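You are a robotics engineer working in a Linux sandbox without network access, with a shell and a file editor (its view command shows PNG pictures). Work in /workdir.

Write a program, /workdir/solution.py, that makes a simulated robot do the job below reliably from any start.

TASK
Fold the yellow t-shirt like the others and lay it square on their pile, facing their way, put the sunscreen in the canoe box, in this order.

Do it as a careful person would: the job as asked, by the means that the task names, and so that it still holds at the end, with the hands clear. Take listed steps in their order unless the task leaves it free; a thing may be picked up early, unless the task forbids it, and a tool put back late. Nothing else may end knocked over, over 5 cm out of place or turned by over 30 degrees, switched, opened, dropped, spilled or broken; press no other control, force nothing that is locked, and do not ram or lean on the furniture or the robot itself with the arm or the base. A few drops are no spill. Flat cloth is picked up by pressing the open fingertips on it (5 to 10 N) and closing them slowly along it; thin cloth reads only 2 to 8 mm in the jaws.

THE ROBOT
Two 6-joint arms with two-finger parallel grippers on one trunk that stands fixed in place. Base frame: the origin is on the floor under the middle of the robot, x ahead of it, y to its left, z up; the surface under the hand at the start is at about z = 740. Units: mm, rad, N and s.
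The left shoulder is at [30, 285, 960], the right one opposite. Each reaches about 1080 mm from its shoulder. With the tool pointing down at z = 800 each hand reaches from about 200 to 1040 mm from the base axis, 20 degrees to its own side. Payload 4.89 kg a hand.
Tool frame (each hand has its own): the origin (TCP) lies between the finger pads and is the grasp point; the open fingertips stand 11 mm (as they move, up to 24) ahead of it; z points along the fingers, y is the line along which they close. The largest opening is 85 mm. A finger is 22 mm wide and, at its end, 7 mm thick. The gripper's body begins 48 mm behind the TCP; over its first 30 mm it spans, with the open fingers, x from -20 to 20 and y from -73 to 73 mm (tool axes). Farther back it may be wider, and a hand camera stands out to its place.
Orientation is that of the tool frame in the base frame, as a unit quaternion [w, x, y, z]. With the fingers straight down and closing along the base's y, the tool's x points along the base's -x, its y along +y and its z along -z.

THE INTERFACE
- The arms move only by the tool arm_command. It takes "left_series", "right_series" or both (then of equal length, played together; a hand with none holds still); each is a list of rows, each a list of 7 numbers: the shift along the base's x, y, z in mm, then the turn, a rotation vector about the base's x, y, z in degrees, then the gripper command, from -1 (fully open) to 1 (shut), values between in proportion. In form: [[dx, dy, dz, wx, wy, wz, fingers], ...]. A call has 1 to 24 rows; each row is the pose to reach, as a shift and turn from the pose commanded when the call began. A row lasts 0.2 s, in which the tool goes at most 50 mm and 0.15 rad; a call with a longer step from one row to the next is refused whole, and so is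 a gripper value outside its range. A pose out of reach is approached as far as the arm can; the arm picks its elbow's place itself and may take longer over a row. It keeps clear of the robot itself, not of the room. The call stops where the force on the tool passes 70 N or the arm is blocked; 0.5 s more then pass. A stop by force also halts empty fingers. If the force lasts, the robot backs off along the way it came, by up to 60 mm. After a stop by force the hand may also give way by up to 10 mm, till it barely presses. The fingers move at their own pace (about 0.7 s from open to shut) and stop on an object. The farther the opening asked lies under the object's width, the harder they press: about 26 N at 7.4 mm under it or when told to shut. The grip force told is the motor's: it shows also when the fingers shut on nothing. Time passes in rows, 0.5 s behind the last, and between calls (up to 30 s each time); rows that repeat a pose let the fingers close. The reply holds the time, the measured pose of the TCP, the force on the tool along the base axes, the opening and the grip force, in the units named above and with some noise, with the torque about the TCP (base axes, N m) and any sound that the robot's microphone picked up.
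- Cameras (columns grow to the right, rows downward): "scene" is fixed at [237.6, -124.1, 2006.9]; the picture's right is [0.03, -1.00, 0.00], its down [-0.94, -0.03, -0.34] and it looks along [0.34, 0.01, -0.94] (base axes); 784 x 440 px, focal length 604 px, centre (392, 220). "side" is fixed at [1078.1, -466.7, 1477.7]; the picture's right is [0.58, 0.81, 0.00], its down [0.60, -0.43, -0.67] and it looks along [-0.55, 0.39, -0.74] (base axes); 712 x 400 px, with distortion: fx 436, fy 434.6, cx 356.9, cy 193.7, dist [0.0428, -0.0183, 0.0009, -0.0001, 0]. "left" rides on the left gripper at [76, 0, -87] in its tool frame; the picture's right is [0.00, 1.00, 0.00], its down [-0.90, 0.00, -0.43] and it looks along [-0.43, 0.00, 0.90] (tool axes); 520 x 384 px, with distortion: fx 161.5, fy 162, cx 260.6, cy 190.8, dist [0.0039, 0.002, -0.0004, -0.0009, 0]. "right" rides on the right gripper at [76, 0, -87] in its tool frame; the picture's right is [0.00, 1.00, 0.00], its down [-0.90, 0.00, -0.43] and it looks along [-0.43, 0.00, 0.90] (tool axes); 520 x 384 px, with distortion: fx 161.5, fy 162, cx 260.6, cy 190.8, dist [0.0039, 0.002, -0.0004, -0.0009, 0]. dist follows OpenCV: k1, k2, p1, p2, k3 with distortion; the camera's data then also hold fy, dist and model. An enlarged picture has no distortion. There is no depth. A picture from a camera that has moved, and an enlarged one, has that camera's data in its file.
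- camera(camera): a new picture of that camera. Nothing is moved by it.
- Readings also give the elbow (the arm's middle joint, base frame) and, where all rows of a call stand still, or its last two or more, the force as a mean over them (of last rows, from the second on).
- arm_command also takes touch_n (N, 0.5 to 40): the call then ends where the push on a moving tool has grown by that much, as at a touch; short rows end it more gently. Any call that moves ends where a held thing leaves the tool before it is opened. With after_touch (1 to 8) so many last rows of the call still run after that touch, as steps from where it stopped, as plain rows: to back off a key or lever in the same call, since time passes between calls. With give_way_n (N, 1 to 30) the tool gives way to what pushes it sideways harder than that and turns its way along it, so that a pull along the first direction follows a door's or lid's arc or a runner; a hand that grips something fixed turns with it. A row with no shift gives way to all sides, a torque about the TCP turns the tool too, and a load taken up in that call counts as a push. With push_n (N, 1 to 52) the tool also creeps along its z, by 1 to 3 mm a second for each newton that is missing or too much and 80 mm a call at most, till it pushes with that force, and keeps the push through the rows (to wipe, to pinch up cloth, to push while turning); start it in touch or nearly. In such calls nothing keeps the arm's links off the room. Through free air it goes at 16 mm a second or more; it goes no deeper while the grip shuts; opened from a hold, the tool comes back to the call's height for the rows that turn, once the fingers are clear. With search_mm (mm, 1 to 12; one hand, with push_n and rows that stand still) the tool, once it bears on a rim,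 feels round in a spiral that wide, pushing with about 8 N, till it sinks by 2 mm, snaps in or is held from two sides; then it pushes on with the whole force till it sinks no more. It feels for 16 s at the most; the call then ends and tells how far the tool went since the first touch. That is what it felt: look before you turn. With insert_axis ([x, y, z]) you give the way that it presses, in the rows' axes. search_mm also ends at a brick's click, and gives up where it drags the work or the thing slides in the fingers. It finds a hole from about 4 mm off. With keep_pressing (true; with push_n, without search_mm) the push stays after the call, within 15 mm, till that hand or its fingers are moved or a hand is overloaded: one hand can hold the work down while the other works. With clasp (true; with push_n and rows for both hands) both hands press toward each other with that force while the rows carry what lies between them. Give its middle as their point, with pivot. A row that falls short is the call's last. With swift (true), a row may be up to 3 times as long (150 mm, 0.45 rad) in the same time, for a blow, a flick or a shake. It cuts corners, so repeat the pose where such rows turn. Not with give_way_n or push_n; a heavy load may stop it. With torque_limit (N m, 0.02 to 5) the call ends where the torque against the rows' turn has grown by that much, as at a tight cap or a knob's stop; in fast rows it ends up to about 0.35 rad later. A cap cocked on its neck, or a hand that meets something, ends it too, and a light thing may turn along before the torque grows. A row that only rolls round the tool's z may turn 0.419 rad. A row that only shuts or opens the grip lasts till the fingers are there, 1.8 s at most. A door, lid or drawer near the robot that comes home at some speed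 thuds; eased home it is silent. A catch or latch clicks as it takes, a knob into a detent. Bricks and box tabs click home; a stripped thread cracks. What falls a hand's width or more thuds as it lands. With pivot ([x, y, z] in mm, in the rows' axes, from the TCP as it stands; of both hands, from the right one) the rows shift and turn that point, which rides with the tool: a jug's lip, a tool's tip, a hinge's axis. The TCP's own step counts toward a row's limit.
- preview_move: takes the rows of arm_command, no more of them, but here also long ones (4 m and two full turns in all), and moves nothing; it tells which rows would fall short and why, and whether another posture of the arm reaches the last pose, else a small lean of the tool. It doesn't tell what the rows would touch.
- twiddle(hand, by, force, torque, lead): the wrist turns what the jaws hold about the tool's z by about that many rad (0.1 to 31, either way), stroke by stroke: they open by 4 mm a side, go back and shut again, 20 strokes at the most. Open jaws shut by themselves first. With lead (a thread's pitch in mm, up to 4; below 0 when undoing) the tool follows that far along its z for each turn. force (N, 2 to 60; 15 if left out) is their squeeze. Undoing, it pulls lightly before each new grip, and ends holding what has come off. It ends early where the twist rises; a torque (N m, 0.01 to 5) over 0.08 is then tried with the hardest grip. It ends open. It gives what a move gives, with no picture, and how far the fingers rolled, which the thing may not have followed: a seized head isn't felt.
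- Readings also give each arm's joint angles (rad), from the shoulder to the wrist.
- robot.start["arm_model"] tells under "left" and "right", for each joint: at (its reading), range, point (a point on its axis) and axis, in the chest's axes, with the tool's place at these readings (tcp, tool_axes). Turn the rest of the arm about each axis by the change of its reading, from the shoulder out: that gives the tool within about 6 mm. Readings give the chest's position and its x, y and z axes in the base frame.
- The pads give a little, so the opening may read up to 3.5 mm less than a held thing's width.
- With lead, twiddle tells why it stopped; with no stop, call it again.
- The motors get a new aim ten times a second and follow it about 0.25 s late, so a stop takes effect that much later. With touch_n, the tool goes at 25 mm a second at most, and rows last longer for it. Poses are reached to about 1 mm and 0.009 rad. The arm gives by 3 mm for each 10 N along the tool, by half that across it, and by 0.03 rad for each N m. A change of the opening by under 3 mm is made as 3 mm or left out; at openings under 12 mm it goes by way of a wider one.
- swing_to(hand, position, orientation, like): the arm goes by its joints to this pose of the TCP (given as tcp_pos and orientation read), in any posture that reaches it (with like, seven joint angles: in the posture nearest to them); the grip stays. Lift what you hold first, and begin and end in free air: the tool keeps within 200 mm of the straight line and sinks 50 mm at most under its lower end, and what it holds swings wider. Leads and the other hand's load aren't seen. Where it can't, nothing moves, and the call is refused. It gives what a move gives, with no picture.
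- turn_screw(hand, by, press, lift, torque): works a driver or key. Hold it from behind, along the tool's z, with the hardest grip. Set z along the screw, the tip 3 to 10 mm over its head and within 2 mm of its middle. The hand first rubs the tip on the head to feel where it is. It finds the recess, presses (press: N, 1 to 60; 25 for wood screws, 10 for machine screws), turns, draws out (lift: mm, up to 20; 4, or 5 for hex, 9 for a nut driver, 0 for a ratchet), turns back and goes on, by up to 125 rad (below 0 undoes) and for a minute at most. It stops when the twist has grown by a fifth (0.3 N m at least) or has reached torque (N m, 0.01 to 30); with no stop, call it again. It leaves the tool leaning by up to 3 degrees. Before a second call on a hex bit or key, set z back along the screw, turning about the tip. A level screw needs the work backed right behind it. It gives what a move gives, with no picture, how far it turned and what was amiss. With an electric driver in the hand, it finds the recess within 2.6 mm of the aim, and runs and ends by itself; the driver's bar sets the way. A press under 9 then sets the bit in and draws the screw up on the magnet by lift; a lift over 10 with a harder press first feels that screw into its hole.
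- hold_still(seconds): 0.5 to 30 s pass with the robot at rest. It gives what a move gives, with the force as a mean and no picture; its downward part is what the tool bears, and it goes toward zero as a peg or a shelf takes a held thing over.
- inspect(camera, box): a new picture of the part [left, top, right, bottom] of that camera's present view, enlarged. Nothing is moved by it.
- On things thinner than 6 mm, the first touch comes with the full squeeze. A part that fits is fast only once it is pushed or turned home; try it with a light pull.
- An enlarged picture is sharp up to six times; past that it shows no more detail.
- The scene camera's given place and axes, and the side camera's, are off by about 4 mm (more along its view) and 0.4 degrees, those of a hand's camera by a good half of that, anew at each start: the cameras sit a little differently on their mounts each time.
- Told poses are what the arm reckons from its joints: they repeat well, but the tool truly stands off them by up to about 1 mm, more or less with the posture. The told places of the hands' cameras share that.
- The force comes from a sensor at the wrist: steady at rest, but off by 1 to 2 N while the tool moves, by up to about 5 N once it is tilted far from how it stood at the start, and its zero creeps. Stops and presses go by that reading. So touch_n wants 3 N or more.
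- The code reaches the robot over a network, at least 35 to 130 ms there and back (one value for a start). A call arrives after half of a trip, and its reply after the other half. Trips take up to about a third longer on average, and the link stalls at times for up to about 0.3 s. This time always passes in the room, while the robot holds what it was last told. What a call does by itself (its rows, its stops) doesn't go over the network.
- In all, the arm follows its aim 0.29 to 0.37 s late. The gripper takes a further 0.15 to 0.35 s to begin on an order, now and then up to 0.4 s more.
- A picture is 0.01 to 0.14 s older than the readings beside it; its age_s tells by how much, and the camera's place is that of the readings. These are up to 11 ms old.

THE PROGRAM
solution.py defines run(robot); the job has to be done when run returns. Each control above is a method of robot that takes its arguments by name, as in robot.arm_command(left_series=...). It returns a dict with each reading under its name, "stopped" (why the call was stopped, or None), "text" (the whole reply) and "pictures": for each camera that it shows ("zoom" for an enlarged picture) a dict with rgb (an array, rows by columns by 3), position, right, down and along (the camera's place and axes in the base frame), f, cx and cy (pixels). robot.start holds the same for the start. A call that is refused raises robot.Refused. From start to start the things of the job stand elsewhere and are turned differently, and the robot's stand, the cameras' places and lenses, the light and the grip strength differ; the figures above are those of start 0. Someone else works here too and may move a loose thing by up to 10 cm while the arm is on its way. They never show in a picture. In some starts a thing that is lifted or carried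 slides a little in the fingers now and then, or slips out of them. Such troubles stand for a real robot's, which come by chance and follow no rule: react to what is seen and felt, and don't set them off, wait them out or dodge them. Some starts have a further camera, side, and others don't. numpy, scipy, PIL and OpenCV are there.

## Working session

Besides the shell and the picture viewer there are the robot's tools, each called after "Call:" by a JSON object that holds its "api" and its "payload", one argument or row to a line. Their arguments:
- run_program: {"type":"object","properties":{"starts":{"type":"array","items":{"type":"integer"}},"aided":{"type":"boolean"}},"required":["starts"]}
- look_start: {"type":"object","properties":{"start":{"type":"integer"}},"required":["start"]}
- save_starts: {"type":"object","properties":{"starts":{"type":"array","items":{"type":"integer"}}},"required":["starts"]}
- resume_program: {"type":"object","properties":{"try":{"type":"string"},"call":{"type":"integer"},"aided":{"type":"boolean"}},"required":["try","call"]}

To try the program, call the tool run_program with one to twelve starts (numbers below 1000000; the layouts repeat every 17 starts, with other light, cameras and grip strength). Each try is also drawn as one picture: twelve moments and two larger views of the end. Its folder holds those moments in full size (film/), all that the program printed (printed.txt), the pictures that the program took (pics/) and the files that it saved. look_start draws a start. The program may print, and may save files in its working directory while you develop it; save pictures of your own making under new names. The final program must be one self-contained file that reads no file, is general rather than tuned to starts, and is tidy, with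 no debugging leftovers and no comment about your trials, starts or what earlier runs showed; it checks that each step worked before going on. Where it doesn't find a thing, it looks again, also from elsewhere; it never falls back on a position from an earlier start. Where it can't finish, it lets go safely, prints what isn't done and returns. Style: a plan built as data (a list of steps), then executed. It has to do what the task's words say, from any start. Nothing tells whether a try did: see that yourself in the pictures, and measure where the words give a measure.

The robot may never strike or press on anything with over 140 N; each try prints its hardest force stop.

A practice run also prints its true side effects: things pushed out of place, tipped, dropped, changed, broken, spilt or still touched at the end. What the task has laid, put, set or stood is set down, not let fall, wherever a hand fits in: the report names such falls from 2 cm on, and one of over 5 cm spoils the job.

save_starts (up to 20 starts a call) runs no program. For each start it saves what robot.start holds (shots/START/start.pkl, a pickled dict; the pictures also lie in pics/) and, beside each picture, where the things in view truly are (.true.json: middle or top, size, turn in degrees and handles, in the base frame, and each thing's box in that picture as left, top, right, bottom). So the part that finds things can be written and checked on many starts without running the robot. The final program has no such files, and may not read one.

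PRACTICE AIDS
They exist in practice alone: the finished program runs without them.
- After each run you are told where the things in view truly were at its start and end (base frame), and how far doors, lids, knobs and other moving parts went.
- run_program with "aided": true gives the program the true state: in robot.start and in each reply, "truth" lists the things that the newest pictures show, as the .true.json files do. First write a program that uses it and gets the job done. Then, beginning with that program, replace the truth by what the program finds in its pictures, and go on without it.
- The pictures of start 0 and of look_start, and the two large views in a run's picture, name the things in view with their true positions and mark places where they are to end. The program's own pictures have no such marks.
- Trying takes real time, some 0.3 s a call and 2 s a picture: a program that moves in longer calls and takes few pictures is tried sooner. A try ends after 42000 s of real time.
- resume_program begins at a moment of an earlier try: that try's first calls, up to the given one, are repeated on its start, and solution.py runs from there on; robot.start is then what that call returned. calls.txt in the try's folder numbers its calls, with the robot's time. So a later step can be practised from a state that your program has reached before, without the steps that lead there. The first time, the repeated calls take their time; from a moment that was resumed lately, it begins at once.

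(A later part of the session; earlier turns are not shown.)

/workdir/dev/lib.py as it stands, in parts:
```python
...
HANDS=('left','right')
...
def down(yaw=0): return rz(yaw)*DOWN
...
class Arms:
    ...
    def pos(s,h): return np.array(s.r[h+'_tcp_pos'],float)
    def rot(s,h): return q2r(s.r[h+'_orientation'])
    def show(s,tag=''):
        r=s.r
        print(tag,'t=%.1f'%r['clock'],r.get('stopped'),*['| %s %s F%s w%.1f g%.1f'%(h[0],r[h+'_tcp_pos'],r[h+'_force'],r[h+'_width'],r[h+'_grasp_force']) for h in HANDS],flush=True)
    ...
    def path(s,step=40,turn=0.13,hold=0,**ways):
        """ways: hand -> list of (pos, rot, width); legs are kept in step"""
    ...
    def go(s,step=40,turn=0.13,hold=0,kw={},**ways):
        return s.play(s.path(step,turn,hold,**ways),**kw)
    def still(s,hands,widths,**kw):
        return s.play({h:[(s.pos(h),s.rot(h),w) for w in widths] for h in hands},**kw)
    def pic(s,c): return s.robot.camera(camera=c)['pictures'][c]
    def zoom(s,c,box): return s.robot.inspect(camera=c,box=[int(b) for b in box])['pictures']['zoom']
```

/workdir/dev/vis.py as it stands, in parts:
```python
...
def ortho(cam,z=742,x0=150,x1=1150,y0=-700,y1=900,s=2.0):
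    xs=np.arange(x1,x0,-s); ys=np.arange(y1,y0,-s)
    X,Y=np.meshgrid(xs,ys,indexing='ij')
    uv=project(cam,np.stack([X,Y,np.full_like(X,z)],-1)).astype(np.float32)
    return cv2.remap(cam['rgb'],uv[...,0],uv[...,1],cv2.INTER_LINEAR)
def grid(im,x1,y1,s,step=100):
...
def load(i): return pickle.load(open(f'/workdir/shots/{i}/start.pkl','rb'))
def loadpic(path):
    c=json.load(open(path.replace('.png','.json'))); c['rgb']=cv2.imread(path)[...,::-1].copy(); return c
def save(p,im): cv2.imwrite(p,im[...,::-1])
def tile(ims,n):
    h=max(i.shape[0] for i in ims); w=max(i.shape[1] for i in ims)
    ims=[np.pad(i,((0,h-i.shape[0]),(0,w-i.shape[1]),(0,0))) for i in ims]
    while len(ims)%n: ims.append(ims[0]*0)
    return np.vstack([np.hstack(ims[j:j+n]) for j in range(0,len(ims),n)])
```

View /tmp/a.png

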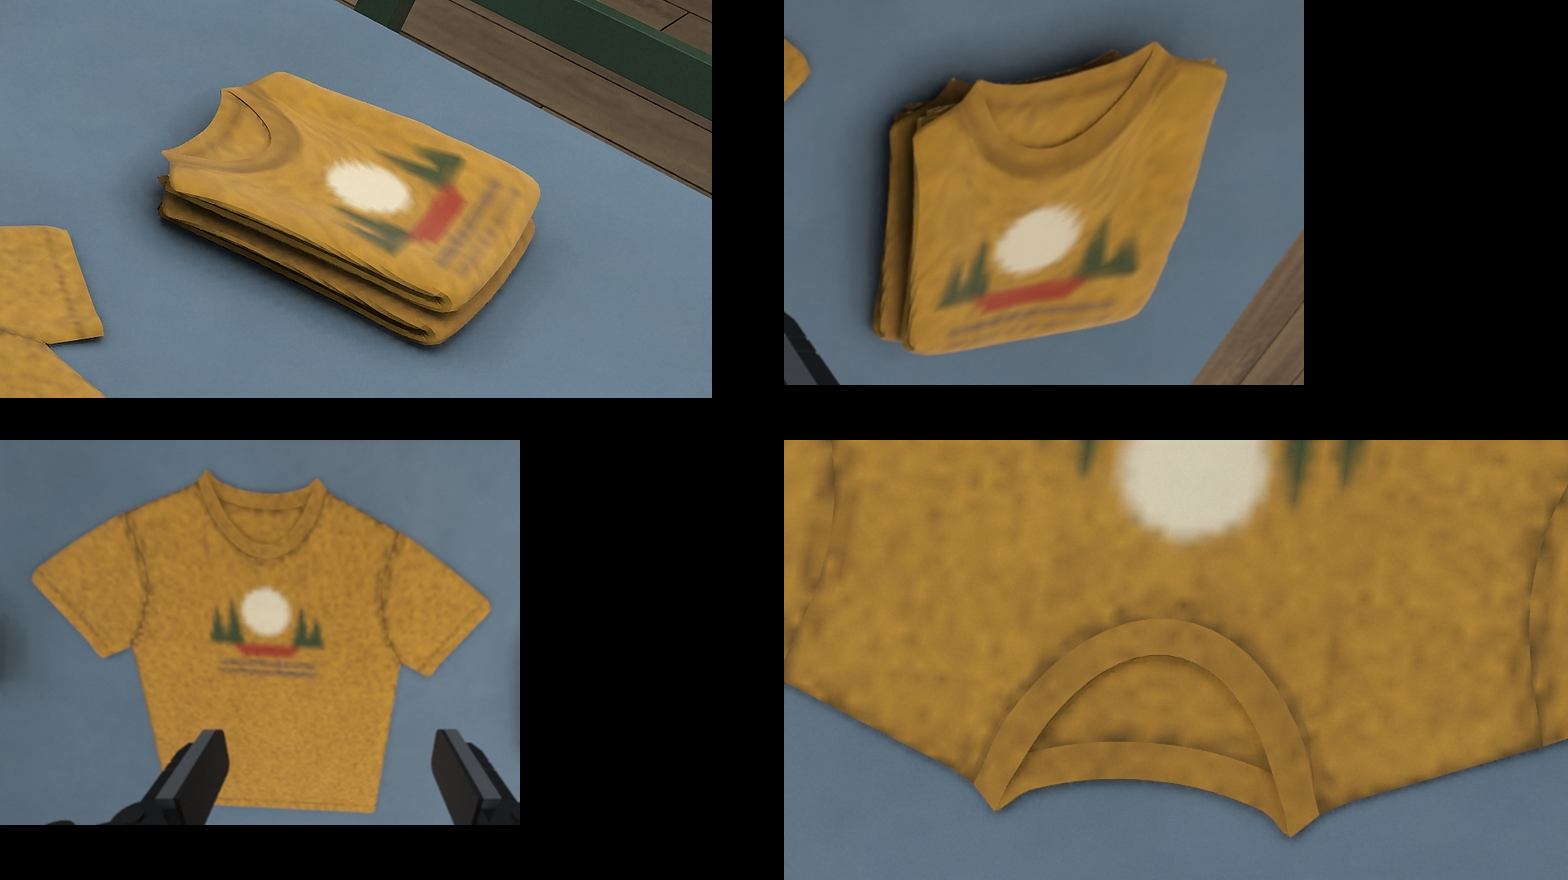

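View /tmp/b.png

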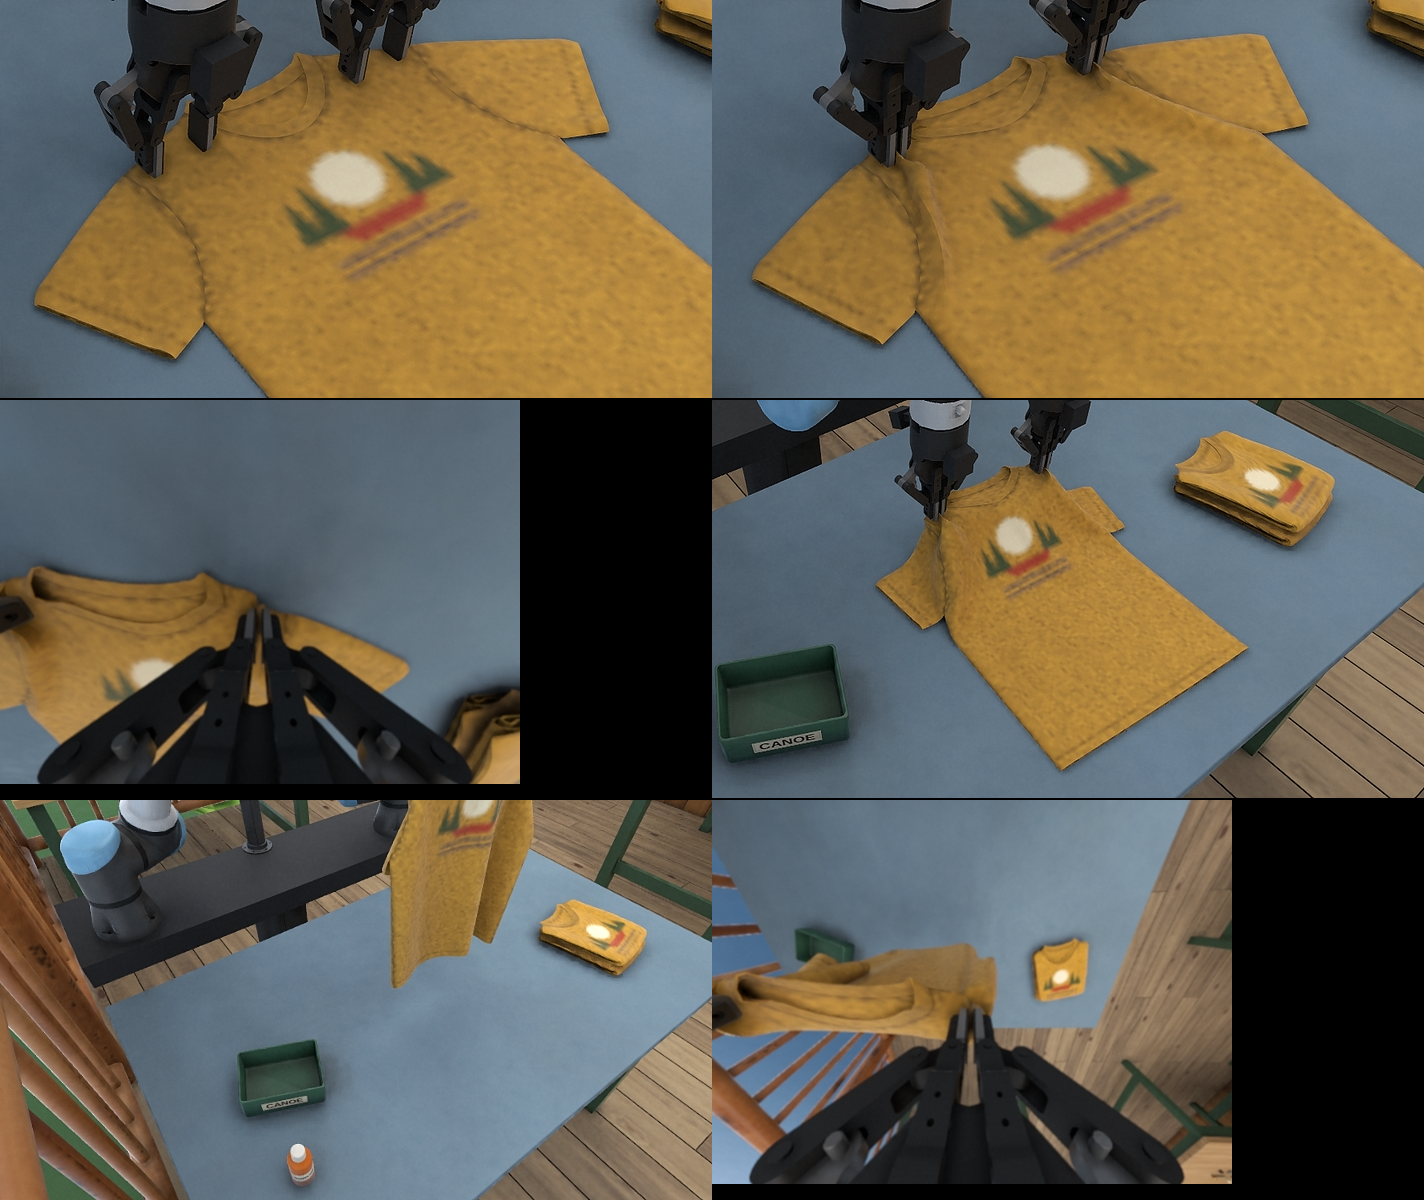

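```bash
cd /workdir/dev; python3 -c "
from vis import *
for i in range(17):
    T=[]
    for c in ('scene','side','left','right'):
        T+=json.load(open(f'/workdir/shots/{i}/pics/000_{c}.true.json'))['things']
    p=[t for t in T if t['name'].startswith('folded') and t['centre'][2]>760]
    n=set(tuple(t['centre']) for t in T if t['name'].startswith('folded'))
    if not p: print(i,'none'); continue
    p=p[0]; c=np.array(p['centre'][:2]); a=np.radians(p['yaw']-90); u=np.array([np.cos(a),np.sin(a)]); v=np.array([-u[1],u[0]])
    print(i,len(n),p['centre'],p['yaw']-90,'far edge from left base %.0f'%np.linalg.norm(c+114*u-[60,420]),'near right corner from right base %.0f'%np.linalg.norm(c-114*u-95*v-[60,-420]))
s=load(0); z=loadpic('/workdir/runs/002_start0/pics/003_zoom.png')
save('/tmp/a.png',grid(ortho(z,x0=470,x1=990,y0=-200,y1=370,s=0.6),990,370,0.6,50))
"; which gcc g++ cc clang
```

```text
0 2 [720.0, 508.0, 771.0] 13.0 far edge from left base 779 near right corner from right base 990
1 none
2 2 [732.0, 560.0, 771.0] 19.0 far edge from left base 800 near right corner from right base 1040
3 2 [666.0, 519.0, 771.0] 8.0 far edge from left base 728 near right corner from right base 971
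4 2 [686.0, 573.0, 771.0] -13.0 far edge from left base 748 near right corner from right base 1049
5 none
6 none
7 none
8 none
9 none
10 2 [708.0, 589.0, 771.0] -28.0 far edge from left base 758 near right corner from right base 1100
11 1 [769.0, 512.0, 771.0] -6.0 far edge from left base 826 near right corner from right base 1032
12 2 [749.0, 552.0, 771.0] -9.0 far edge from left base 810 near right corner from right base 1057
13 1 [775.0, 541.0, 771.0] -4.0 far edge from left base 836 near right corner from right base 1057
14 none
15 2 [742.0, 559.0, 771.0] 13.0 far edge from left base 810 near right corner from right base 1045
16 2 [774.0, 521.0, 771.0] -11.0 far edge from left base 830 near right corner from right base 1047which: no gcc in (/usr/local/sbin:/usr/local/bin:/usr/sbin:/usr/bin:/sbin:/bin)
which: no g++ in (/usr/local/sbin:/usr/local/bin:/usr/sbin:/usr/bin:/sbin:/bin)
which: no cc in (/usr/local/sbin:/usr/local/bin:/usr/sbin:/usr/bin:/sbin:/bin)
which: no clang in (/usr/local/sbin:/usr/local/bin:/usr/sbin:/usr/bin:/sbin:/bin)
```

View /tmp/a.png

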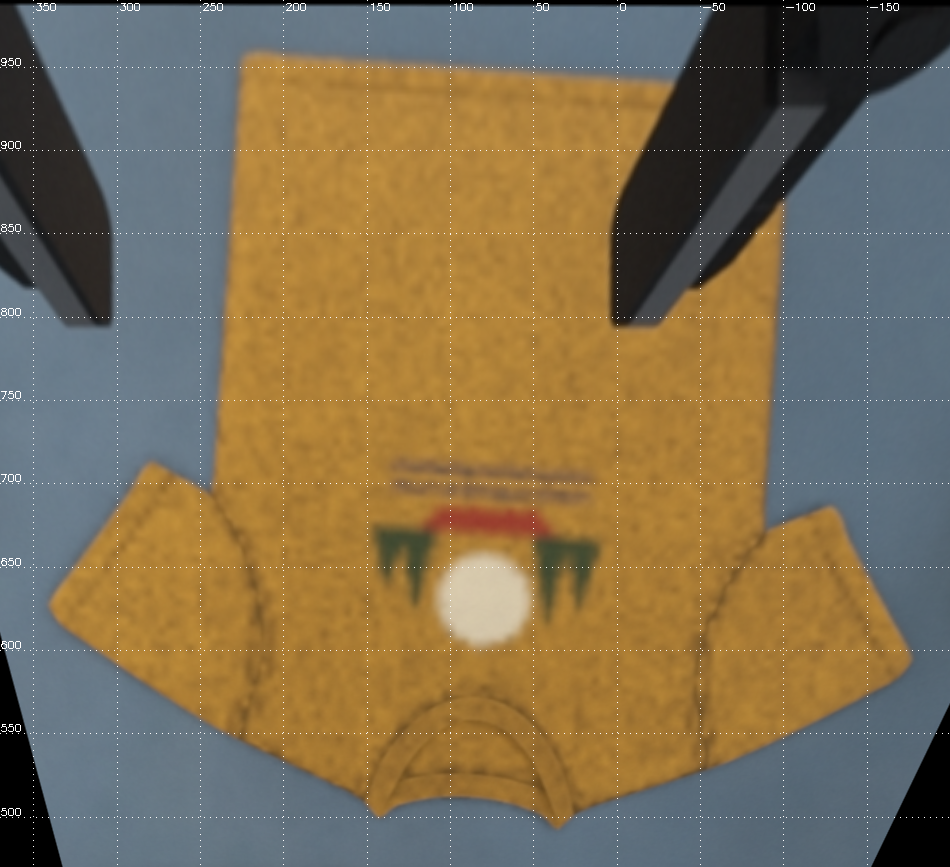

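```bash
cd /workdir; cat >> dev/lib.py <<'EOF'
TZ=740.0; TIP=24.0
def V(*a): return np.array(a,float)
def unit(a): a=np.asarray(a,float); return a/np.linalg.norm(a)
def tip(xy,h,R,w=None): return (V(xy[0],xy[1],TZ+h)-R.apply([0,0,TIP]),R,w)
def lean(d,deg):
    """turn that leans the hand's body toward horizontal direction d"""
    return Rot.from_rotvec(np.radians(deg)*np.cross([0,0,1],[d[0],d[1],0]))
def ang(u): return float(np.degrees(np.arctan2(u[1],u[0])))
def dirv(a): return V(np.cos(np.radians(a)),np.sin(np.radians(a)))
def perp(u): return V(-u[1],u[0])
def truth(A,name='yellow t-shirt'):
    for t in A.r.get('truth',[]):
        if t['name']==name: return t
def project(cam,P):
    P=np.asarray(P,float)-np.asarray(cam['position'])
    z=P@np.asarray(cam['along']); x=P@np.asarray(cam['right'])/z; y=P@np.asarray(cam['down'])/z
    return np.stack([cam['f']*x+cam['cx'],cam.get('fy',cam['f'])*y+cam['cy']],-1)
def watch(A,cams,c,r=260,h=60):
    for n,cam in cams.items():
        p=project(cam,[c[0],c[1],TZ+h]); d=np.linalg.norm(V(c[0],c[1],TZ+h)-cam['position']); k=r*cam['f']/d
        H,W=cam['rgb'].shape[:2]
        b=[max(0,p[0]-k*1.3),max(0,p[1]-k*.8),min(W,p[0]+k*1.3),min(H,p[1]+k*.8)]
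        try: A.zoom(n,b)
        except Exception as e: print('zoom',e)
def pinch(A,pts,w=30,h0=45,force=7,top=4):
    A.go(**{h:[tip(p,h0,R,w),tip(p,top,R,w)] for h,(p,R) in pts.items()},step=45)
    hs=list(pts)
    A.still(hs,[w]*2,push_n=force)
    A.still(hs,list(np.linspace(w,0,5))[1:]+[0],push_n=force); A.show('pinched')
def release(A,hs,w=22,up=70,away=None):
    ways={}
    for h in hs:
        p,R=A.pos(h),A.rot(h); d=V(0,0,0) if away is None else V(*away[h],0)
        ways[h]=[(p,R,w),(p,R,w),(p+d*.5+[0,0,up*.4],R,w),(p+d+[0,0,up],R,w)]
    A.go(**ways,step=25); A.show('released')
EOF
cat > dev/e2.py <<'EOF'
def underfold(A,cams,a,b,out,near,far,H,S,drag,w):
    u=unit(b-a); R=down(ang(u))
    pinch(A,{near:(a,R),far:(b,R)},w=w)
    c=(a+b)/2-out*80
    watch(A,cams,c)
    base={near:a-u*3,far:b+u*3}
    A.go(step=25,**{h:[tip(p-out*10,30,R),tip(p-out*S,H,R)] for h,p in base.items()}); A.show('up')
    watch(A,cams,c)
    T=lean(out,30)*R
    A.go(step=22,**{h:[tip(p-out*(S-45),H-15,R),tip(p+out*(drag-75),70,lean(out,15)*R)] for h,p in base.items()})
    watch(A,cams,c)
    A.go(step=20,**{h:[tip(p+out*(drag-20),22,T),tip(p+out*drag,12,T)] for h,p in base.items()}); A.show('down')
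    watch(A,cams,c)
    release(A,HANDS,away={h:out*25 for h in HANDS})
    watch(A,cams,c); print(truth(A))
def run(robot):
    t0=time.time(); print('T0',t0)
    A=Arms(robot); P=robot.start['pictures']; cams={'side':P['side']}
    t=[t for t in robot.start['truth'] if t['name']=='yellow t-shirt'][0]
    n=V(*t['neck'][:2]); hem=(V(*t['own_corners'][0][:2])+V(*t['own_corners'][1][:2]))/2
    u=unit(hem-n); v=perp(u); R=down(ang(u))
    var=int(abs(n[0]-509)>5)
    w=(30,20)[var]
    pinch(A,{'left':(n+u*28+v*105,R),'right':(n+u*28-v*105,R)},w=w)
    n=V(320,70); u=V(1,0); v=perp(u); R=down(0)
    g={'left':n+u*28+v*105,'right':n+u*28-v*105}
    A.go(step=30,**{h:[(A.pos(h)+[-10,0,10],),tip(g[h],12,R),tip(g[h],5,R)] for h in HANDS}); A.show('dragged')
    release(A,HANDS,w=w)
    watch(A,cams,n+u*200); t=truth(A); print(t, time.time()-t0)
    n=V(*t['neck'][:2]); hem=(V(*t['own_corners'][0][:2])+V(*t['own_corners'][1][:2]))/2
    u=unit(hem-n); v=perp(u)
    A.go(right=[tip(n+u*410-v*92,90,R)])
    underfold(A,cams,n+u*24-v*92,n+u*420-v*92,-v,'left','right',180,150,15,w)
    print(time.time()-t0)
    n=n-v*(15+w/2)
    A.go(right=[tip(n+u*420+v*92,80,R)],left=[tip(n+u*24+v*92,80,R)])
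    underfold(A,cams,n+u*24+v*92,n+u*420+v*92,v,'left','right',170,140,15,w)
    A.go(right=[tip((650,-250),250,R)],left=[tip(n+u*330,270,R)],step=48)
    A.zoom('left',[110,20,410,240]); A.pic('scene'); watch(A,cams,n+u*200)
    print(time.time()-t0)
EOF
cat dev/lib.py dev/e2.py > solution.py
```

```text
(no output)
```

Call:
{"api": "run_program", "payload": {
  "starts": [0,3],
  "aided": true
}}

```text
start 0: the program ran to its end; ended at 60 s after 36 calls; force stops 0; side effects: none; picture: runs/003_start0/film.png
truly, at the start (base frame, mm): yellow t-shirt middle [712.0, 75.0, 742.0], its own corners (two of the hem, then the upper outer ends) [[932.0, -106.0, 742.0], [954.0, 226.0, 742.0], [614.0, 335.0, 743.0], [581.0, -169.0, 743.0]], the middle of its top edge [509.0, 89.0, 742.0], 100% lying open; sunscreen middle [809.0, -384.0, 789.0], turned 96.0 degrees; camp box top [642.0, -328.0, 744.0], turned 67.0 degrees; canoe box middle [642.0, -328.0, 767.0], turned 67.0 degrees; folded yellow t-shirt middle [720.0, 508.0, 771.0], turned 103.0 degrees; folded yellow t-shirt middle [721.0, 499.0, 750.0], turned 100.0 degrees
truly, at the end (base frame, mm): yellow t-shirt middle [516.0, 54.0, 747.0], its own corners (two of the hem, then the upper outer ends) [[744.0, 5.0, 742.0], [745.0, 87.0, 741.0], [403.0, 12.0, 746.0], [409.0, 39.0, 741.0]], the middle of its top edge [324.0, 56.0, 742.0], 55% lying open; sunscreen middle [809.0, -384.0, 789.0], turned 96.0 degrees; camp box top [642.0, -328.0, 744.0], turned 67.0 degrees; canoe box middle [642.0, -328.0, 767.0], turned 67.0 degrees
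98477
pinched t=11.8 None | l [544.4, 191.0, 766.0] F[-1.6, -1.7, 7.5] w3.5 g25.7 | r [530.3, -16.2, 766.4] F[0.7, 1.8, 8.0] w7.2 g3.6
dragged t=14.4 None | l [346.4, 175.8, 767.0] F[-0.6, -2.3, 0.8] w3.5 g25.7 | r [347.6, -35.6, 767.5] F[1.3, 1.3, 4.7] w2.9 g25.9
released t=17.8 None | l [347.1, 176.0, 837.0] F[-0.3, 0.3, 0.1] w30.4 g0.1 | r [347.5, -36.6, 835.3] F[-0.2, -0.1, -0.4] w30.1 g0.0
{'name': 'yellow t-shirt', 'centre': [518.0, 70.0, 743.0], 'corners': [[402.0, 316.0, 741.0], [420.0, -164.0, 741.0], [743.0, -101.0, 742.0], [750.0, 230.0, 742.0]], 'top_z': 762.0, 'own_corners': [[743.0, -101.0, 742.0], [750.0, 230.0, 742.0], [402.0, 316.0, 741.0], [420.0, -164.0, 741.0]], 'lies_open': 1.0, 'neck': [323.0, 66.0, 742.0]} 393.221316576004
pinched t=26.5 None | l [346.7, -26.6, 766.1] F[0.8, 1.2, 5.2] w3.2 g21.3 | r [742.7, -27.3, 766.9] F[0.7, -0.7, 6.2] w3.5 g26.3
up t=29.5 None | l [343.7, 124.6, 941.2] F[-0.8, 0.0, -0.3] w3.2 g21.6 | r [745.5, 122.0, 940.2] F[-0.3, -0.4, -0.3] w3.5 g26.2
down t=34.2 None | l [343.4, -53.6, 772.9] F[-1.0, -1.7, -1.4] w3.2 g21.4 | r [744.8, -54.7, 772.7] F[-0.8, -0.5, -0.5] w3.5 g25.9
released t=36.9 None | l [343.0, -77.4, 843.7] F[-1.3, -1.6, -2.4] w22.4 g0.1 | r [745.4, -80.1, 842.4] F[-0.3, -1.1, -0.9] w22.4 g0.0
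{'name': 'yellow t-shirt', 'centre': [516.0, 70.0, 745.0], 'corners': [[749.0, 208.0, 743.0], [402.0, 295.0, 742.0], [332.0, -52.0, 752.0], [746.0, -50.0, 758.0]], 'top_z': 762.0, 'own_corners': [[746.0, 4.0, 741.0], [749.0, 208.0, 743.0], [402.0, 295.0, 742.0], [407.0, 35.0, 741.0]], 'lies_open': 0.79, 'neck': [321.0, 40.0, 742.0]}
763.0856897830963
pinched t=47.2 None | l [347.8, 127.7, 766.3] F[-1.2, 0.6, 6.8] w3.5 g26.1 | r [743.4, 126.5, 767.1] F[-0.7, -0.4, 6.9] w4.0 g23.3
up t=51.0 None | l [343.3, -11.2, 931.4] F[0.5, 0.6, -0.3] w3.2 g25.5 | r [744.8, -12.9, 929.1] F[-0.8, 0.5, -0.4] w4.0 g22.5
down t=54.9 None | l [344.0, 119.5, 794.7] F[-0.6, 1.7, 2.9] w3.2 g25.6 | r [745.0, 102.1, 807.0] F[-0.6, 0.8, 0.2] w3.5 g21.9
released t=56.8 None | l [344.1, 126.1, 809.0] F[-1.4, 1.8, 1.9] w22.4 g0.1 | r [743.5, 103.8, 814.6] F[-0.1, 0.5, -0.1] w21.6 g0.0
{'name': 'yellow t-shirt', 'centre': [516.0, 54.0, 747.0], 'corners': [[746.0, 154.0, 750.0], [329.0, 143.0, 747.0], [332.0, -37.0, 751.0], [744.0, -41.0, 753.0]], 'top_z': 763.0, 'own_corners': [[744.0, 5.0, 742.0], [745.0, 87.0, 741.0], [403.0, 12.0, 746.0], [409.0, 39.0, 741.0]], 'lies_open': 0.56, 'neck': [324.0, 56.0, 742.0]}
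1097.6140711307526

start 3: the program ran to its end; ended at 63 s after 36 calls; force stops 0; side effects: none; picture: runs/003_start3/film.png
truly, at the start (base frame, mm): yellow t-shirt middle [680.0, 74.0, 742.0], its own corners (two of the hem, then the upper outer ends) [[928.0, -66.0, 742.0], [892.0, 265.0, 742.0], [539.0, 313.0, 743.0], [593.0, -189.0, 743.0]], the middle of its top edge [478.0, 52.0, 742.0], 100% lying open; sunscreen middle [845.0, -298.0, 789.0], turned -3.0 degrees; camp box top [583.0, -265.0, 744.0], turned 168.0 degrees; canoe box middle [583.0, -265.0, 767.0], turned 168.0 degrees; folded yellow t-shirt middle [666.0, 519.0, 771.0], turned 98.0 degrees; folded yellow t-shirt middle [666.0, 511.0, 750.0], turned 95.0 degrees
truly, at the end (base frame, mm): yellow t-shirt middle [451.0, 24.0, 756.0], its own corners (two of the hem, then the upper outer ends) [[572.0, -131.0, 742.0], [609.0, 144.0, 742.0], [313.0, 27.0, 742.0], [345.0, 6.0, 741.0]], the middle of its top edge [302.0, 44.0, 746.0], 42% lying open; sunscreen middle [845.0, -298.0, 789.0], turned -3.0 degrees; camp box top [583.0, -265.0, 744.0], turned 168.0 degrees; canoe box middle [583.0, -265.0, 767.0], turned 168.0 degrees
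98842404.3921275
pinched t=7.2 None | l [494.6, 159.2, 765.8] F[-0.3, -1.3, 6.4] w0.0 g28.7 | r [518.0, -49.0, 766.1] F[-0.6, 0.9, 6.4] w2.3 g41.2
dragged t=9.6 None | l [347.1, 175.2, 765.9] F[0.4, 0.2, -0.1] w0.0 g27.7 | r [346.8, -35.2, 766.5] F[-0.2, 0.0, 4.2] w2.3 g42.0
released t=12.0 None | l [346.9, 175.5, 836.3] F[0.8, 0.1, 0.1] w20.0 g0.1 | r [346.3, -35.3, 835.6] F[-0.7, -0.4, -0.5] w20.3 g0.0
{'name': 'yellow t-shirt', 'centre': [537.0, 35.0, 743.0], 'corners': [[469.0, 299.0, 741.0], [397.0, -178.0, 741.0], [729.0, -174.0, 742.0], [793.0, 153.0, 742.0]], 'top_z': 759.0, 'own_corners': [[729.0, -174.0, 742.0], [793.0, 153.0, 742.0], [469.0, 299.0, 741.0], [397.0, -178.0, 741.0]], 'lies_open': 1.0, 'neck': [337.0, 68.0, 742.0]} 182.89426803588867
pinched t=25.8 None | l [344.6, -27.0, 766.0] F[1.3, 0.0, 7.0] w2.9 g41.3 | r [734.0, -98.6, 765.9] F[-0.1, 0.6, 6.4] w0.0 g33.9
up t=29.0 None | l [367.3, 121.3, 941.8] F[0.6, 0.0, -0.5] w2.9 g42.0 | r [762.6, 47.8, 940.1] F[-0.9, 0.1, -0.1] w0.0 g34.0
down t=33.7 None | l [335.8, -52.6, 772.7] F[0.2, -0.3, 0.0] w2.3 g42.4 | r [731.6, -124.9, 773.2] F[0.0, 0.1, -1.8] w0.0 g33.4
released t=36.5 None | l [330.7, -77.1, 843.5] F[-0.2, -0.7, -0.5] w21.6 g0.0 | r [726.9, -150.1, 842.7] F[0.2, 0.4, -2.4] w22.1 g0.0
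{'name': 'yellow t-shirt', 'centre': [490.0, 61.0, 748.0], 'corners': [[437.0, 295.0, 743.0], [297.0, -5.0, 742.0], [567.0, -131.0, 742.0], [752.0, 127.0, 742.0]], 'top_z': 784.0, 'own_corners': [[567.0, -131.0, 742.0], [752.0, 127.0, 742.0], [426.0, 290.0, 742.0], [350.0, 5.0, 741.0]], 'lies_open': 0.73, 'neck': [310.0, 50.0, 742.0]}
586.630645275116
pinched t=49.6 None | l [373.7, 129.7, 766.3] F[0.5, -1.5, 7.5] w3.1 g42.2 | r [762.4, 56.5, 763.4] F[-2.1, -1.2, 6.4] w0.0 g33.2
up t=52.6 None | l [343.8, -6.7, 931.4] F[0.5, 0.3, -0.5] w2.9 g41.8 | r [739.1, -80.7, 930.5] F[0.0, 0.0, 0.5] w0.0 g33.2
down t=57.0 None | l [368.3, 121.6, 795.4] F[1.0, 0.6, 0.8] w2.9 g42.8 | r [762.6, 45.2, 797.6] F[-0.8, -0.4, 1.6] w0.0 g34.1
released t=58.9 None | l [369.4, 128.0, 809.7] F[1.1, 0.5, 0.5] w22.1 g0.1 | r [762.0, 47.3, 804.4] F[-0.7, 0.0, 1.2] w22.1 g0.1
{'name': 'yellow t-shirt', 'centre': [451.0, 24.0, 756.0], 'corners': [[609.0, 144.0, 742.0], [324.0, 131.0, 752.0], [315.0, -45.0, 745.0], [657.0, -51.0, 742.0]], 'top_z': 797.0, 'own_corners': [[572.0, -131.0, 742.0], [609.0, 144.0, 742.0], [313.0, 27.0, 742.0], [345.0, 6.0, 741.0]], 'lies_open': 0.42, 'neck': [302.0, 44.0, 746.0]}
958.4961538314819
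```

```bash
cd /workdir; cat > dev/sheet.py <<'EOF'
import sys,glob
sys.path.insert(0,'/workdir/dev')
from vis import *
run=sys.argv[1]; n=int(sys.argv[2]) if len(sys.argv)>2 else 3; W=int(sys.argv[3]) if len(sys.argv)>3 else 520
sel=sys.argv[4] if len(sys.argv)>4 else ':'
fs=[f for f in sorted(glob.glob(f'/workdir/runs/{run}/pics/*.png')) if not f.split('/')[-1].startswith('000')]
fs=eval(f'fs[{sel}]') if ':' in sel else [fs[int(i)] for i in sel.split(',')]
ims=[]
for f in fs:
    im=cv2.imread(f)[...,::-1]; s=min(W/im.shape[1],W*.68/im.shape[0]); im=cv2.resize(im,None,fx=s,fy=s,interpolation=cv2.INTER_AREA).copy()
    cv2.putText(im,f.split('/')[-1][:-4],(3,14),0,.45,(255,255,255),1); ims.append(im)
save(sys.argv[5] if len(sys.argv)>5 else '/tmp/a.png',tile(ims,n)); print(len(fs))
EOF
python3 dev/sheet.py 003_start0 3 560; python3 dev/sheet.py 003_start3 4 400 : /tmp/b.png; head -3 runs/003_start*/printed.txt | cut -c1-200; grep -i -v "^{" runs/003_start0/printed.txt | tail -5 | cut -c1-200;  cat runs/003_start0/calls.txt | tr '\n' ';'
```

```text
14
14
==> runs/003_start0/printed.txt <==
T0 1798842408.4998477
pinched t=11.8 None | l [544.4, 191.0, 766.0] F[-1.6, -1.7, 7.5] w3.5 g25.7 | r [530.3, -16.2, 766.4] F[0.7, 1.8, 8.0] w7.2 g3.6
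dragged t=14.4 None | l [346.4, 175.8, 767.0] F[-0.6, -2.3, 0.8] w3.5 g25.7 | r [347.6, -35.6, 767.5] F[1.3, 1.3, 4.7] w2.9 g25.9

==> runs/003_start3/printed.txt <==
T0 1798842404.3921275
pinched t=7.2 None | l [494.6, 159.2, 765.8] F[-0.3, -1.3, 6.4] w0.0 g28.7 | r [518.0, -49.0, 766.1] F[-0.6, 0.9, 6.4] w2.3 g41.2
dragged t=9.6 None | l [347.1, 175.2, 765.9] F[0.4, 0.2, -0.1] w0.0 g27.7 | r [346.8, -35.2, 766.5] F[-0.2, 0.0, 4.2] w2.3 g42.0
pinched t=47.2 None | l [347.8, 127.7, 766.3] F[-1.2, 0.6, 6.8] w3.5 g26.1 | r [743.4, 126.5, 767.1] F[-0.7, -0.4, 6.9] w4.0 g23.3
up t=51.0 None | l [343.3, -11.2, 931.4] F[0.5, 0.6, -0.3] w3.2 g25.5 | r [744.8, -12.9, 929.1] F[-0.8, 0.5, -0.4] w4.0 g22.5
down t=54.9 None | l [344.0, 119.5, 794.7] F[-0.6, 1.7, 2.9] w3.2 g25.6 | r [745.0, 102.1, 807.0] F[-0.6, 0.8, 0.2] w3.5 g21.9
released t=56.8 None | l [344.1, 126.1, 809.0] F[-1.4, 1.8, 1.9] w22.4 g0.1 | r [743.5, 103.8, 814.6] F[-0.1, 0.5, -0.1] w21.6 g0.0
1097.6140711307526
1 3.0 s arm_command;2 4.1 s arm_command;3 11.8 s arm_command;4 14.4 s arm_command;5 17.8 s arm_command;6 17.9 s inspect;7 20.6 s arm_command;8 22.6 s arm_command;9 23.7 s arm_command;10 26.5 s arm_command;11 26.6 s inspect;12 29.5 s arm_command;13 29.6 s inspect;14 32.2 s arm_command;15 32.3 s inspect;16 34.2 s arm_command;17 34.3 s inspect;18 36.9 s arm_command;19 37.0 s inspect;20 39.9 s arm_command;21 41.8 s arm_command;22 42.9 s arm_command;23 47.2 s arm_command;24 47.4 s inspect;25 51.0 s arm_command;26 51.1 s inspect;27 53.5 s arm_command;28 53.5 s inspect;29 54.9 s arm_command;30 55.0 s inspect;31 56.8 s arm_command;32 56.8 s inspect;33 59.8 s arm_command;34 59.9 s inspect;35 60.0 s camera;36 60.1 s inspect;
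```

View /tmp/a.png

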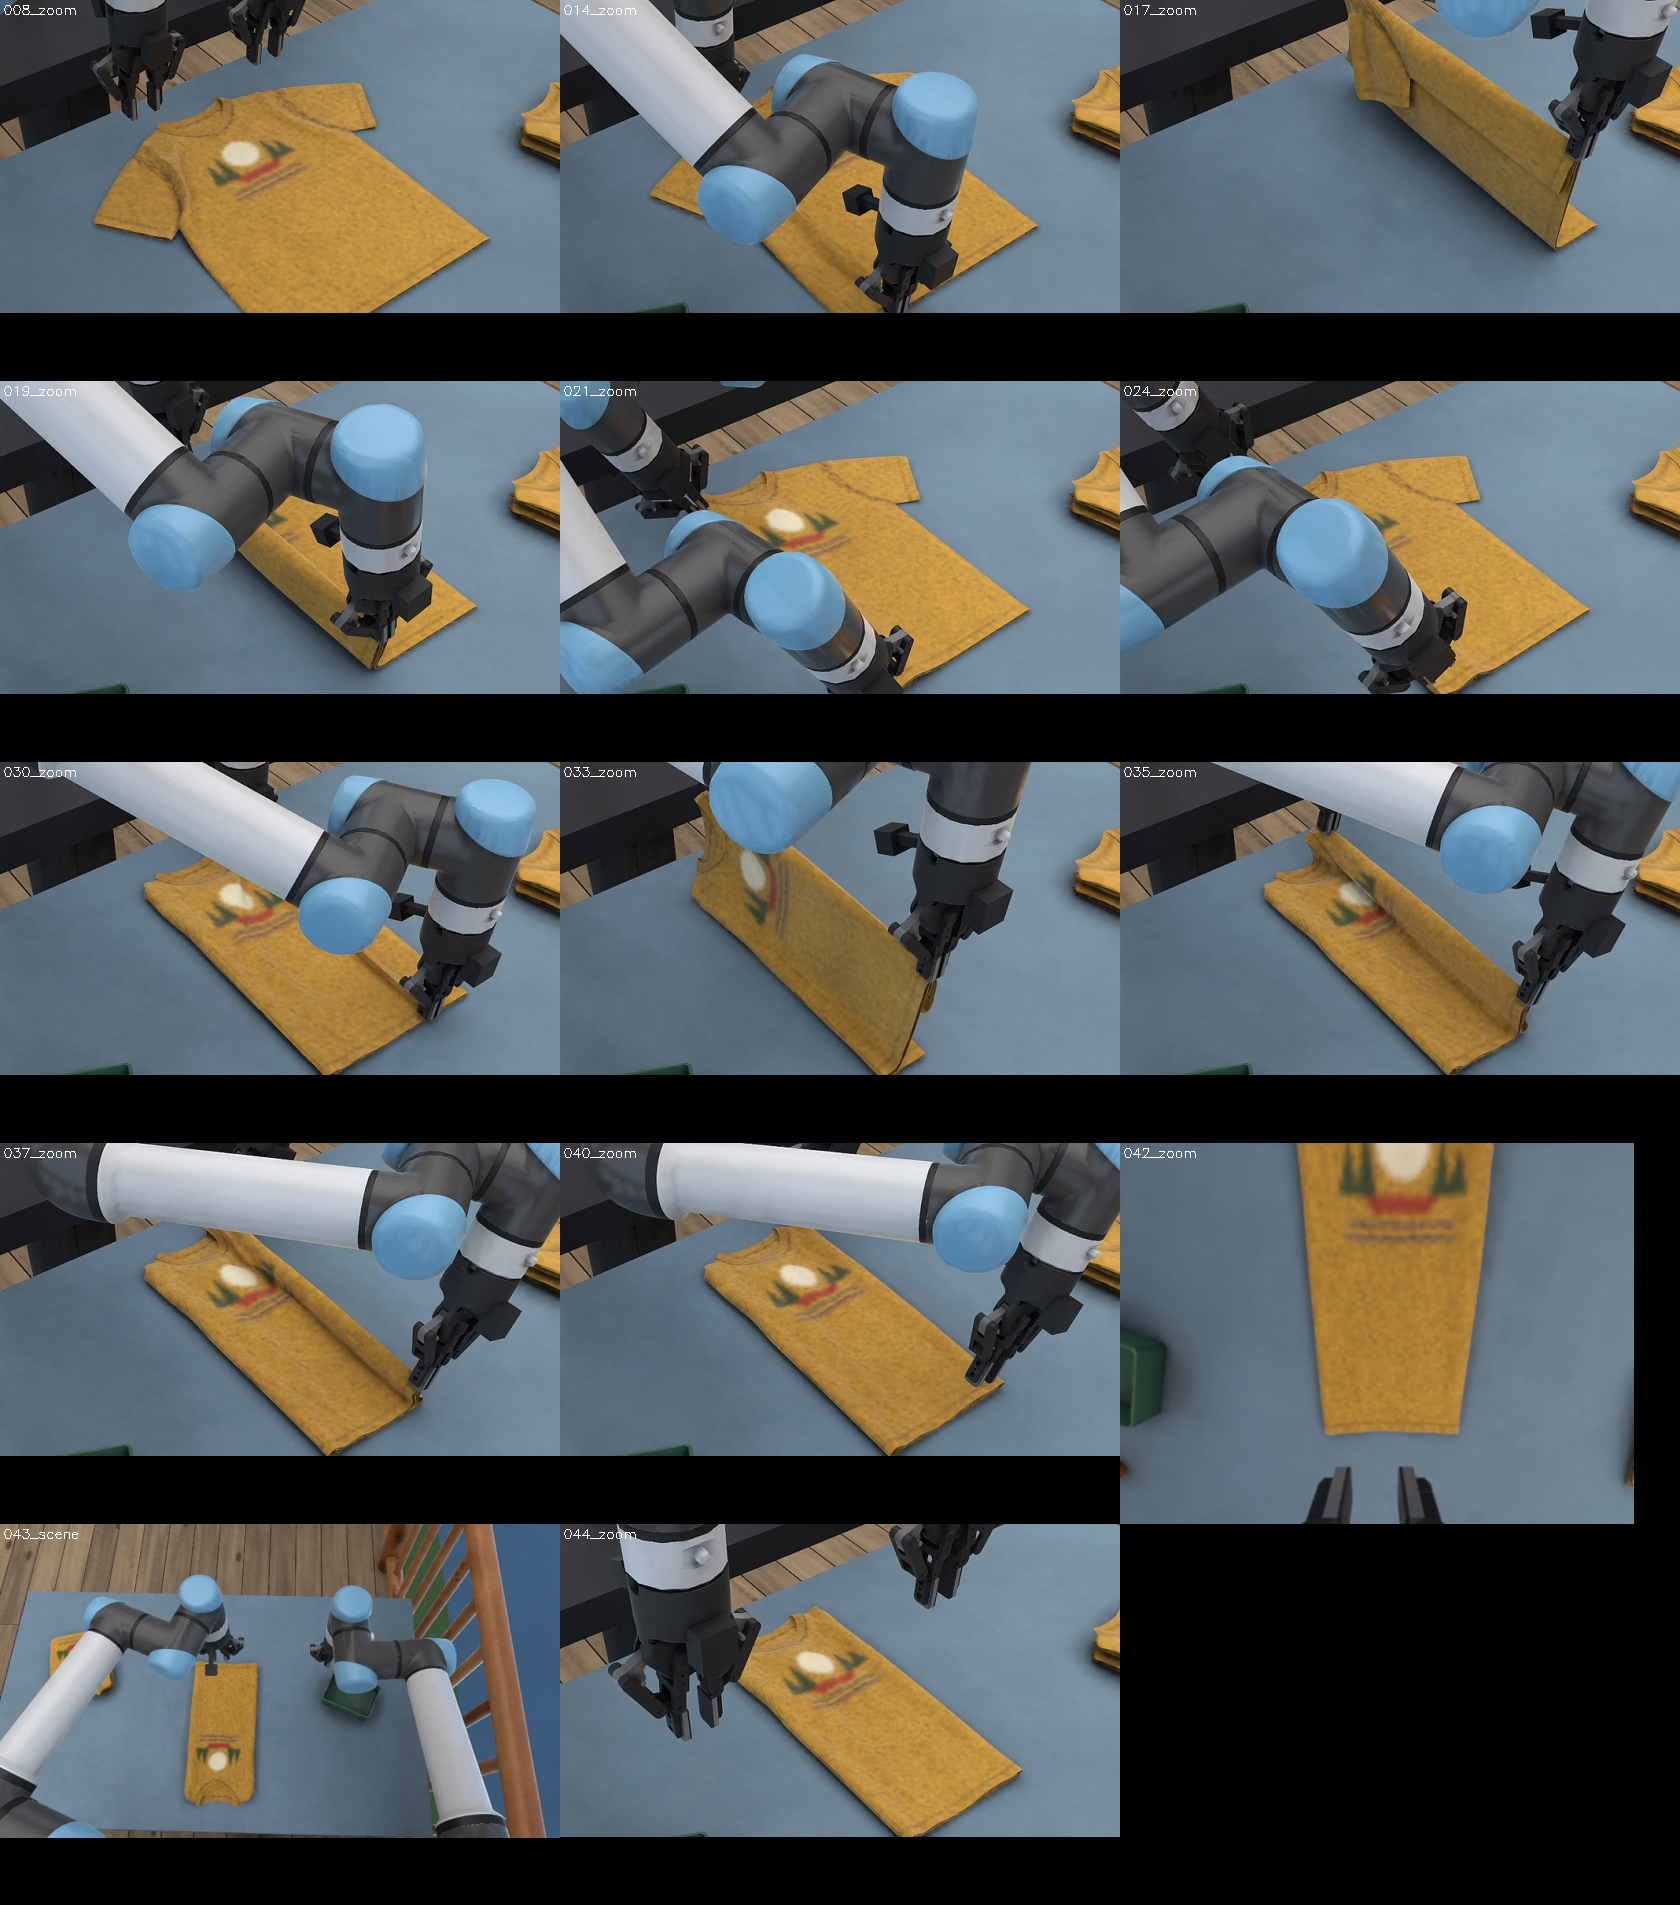

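View /tmp/b.png

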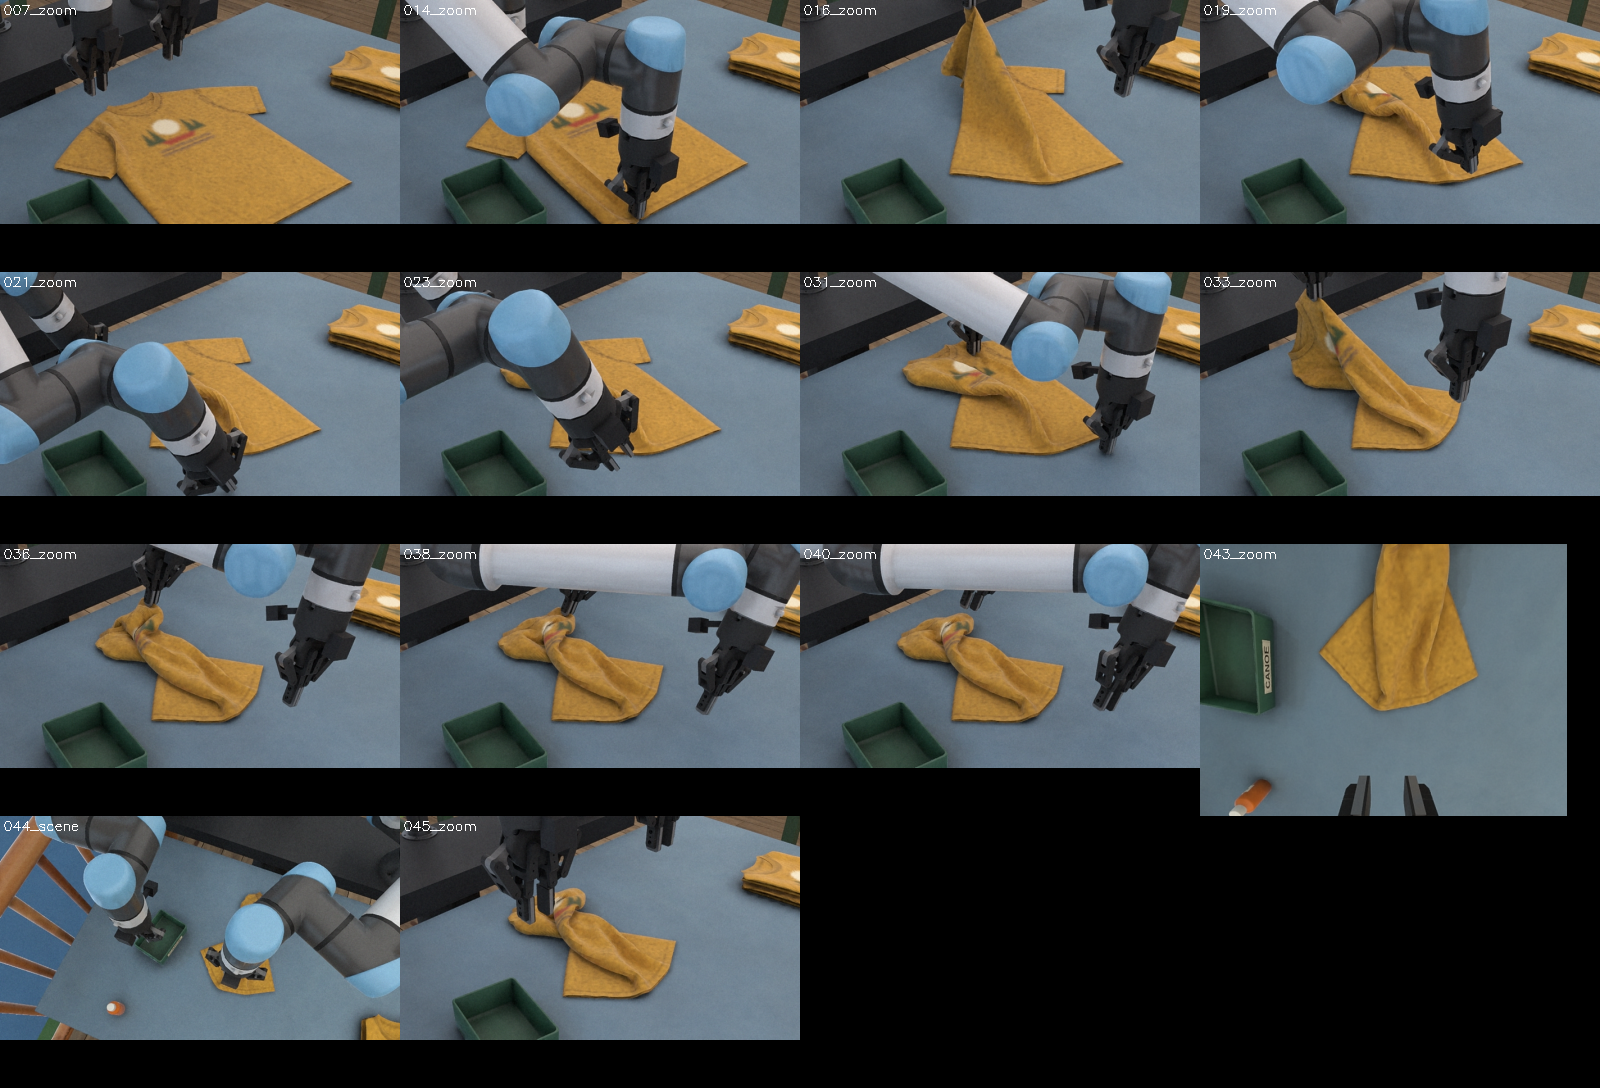

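```bash
cd /workdir
cat > dev/p1.py <<'EOF'
def pv(A,tag,**ways):
    a={}
    for h,t in ways.items():
        p0,r0=A.pos(h),A.rot(h)
        a[h+'_series']=[[*map(float,p-p0),*map(float,np.degrees((r*r0.inv()).as_rotvec())),0] for p,r,w in t]
    try:
        r=A.robot.preview_move(**a); print(tag,'->',r['text'][:330].replace('\n',' | '))
    except Exception as e: print(tag,'EXC',e)
    return r
def run(robot):
    A=Arms(robot); R=down(0)
    A.go(left=[tip((745,150),260,R)]); A.go(right=[tip((345,-50),260,R)])
    for xn in (290,360):
      for y in (130,190,250):
        r=pv(A,f'Lfar xn{xn} y{y}',left=[tip((xn+400,y),200,R),tip((xn+400,y),5,R),tip((xn+400,y-60),90,R)],right=[tip((xn,y),200,R),tip((xn,y),5,R),tip((xn,y-60),90,R)])
    print([k for k in r])
    A.go(left=[tip((600,300),260,down(0))],right=[tip((550,-150),260,R)])
    for yl,yr in ((-90,90),(90,-90),(-90,-90)):
      for d in (120,150):
        for ln in (0,15):
          Rl=lean((0,1),ln)*down(yl); Rr=lean((0,-1),ln)*down(yr)
          pv(A,f'half yaw{yl},{yr} d{d} lean{ln}',left=[tip((600,300),260,Rl),tip((540,60+d/2),240,Rl),tip((540,60+d/2),5,Rl)],right=[tip((550,-150),260,Rr),tip((540,60-d/2),240,Rr),tip((540,60-d/2),5,Rr)])
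EOF
cat dev/lib.py dev/p1.py > solution.py
```

```text
(no output)
```

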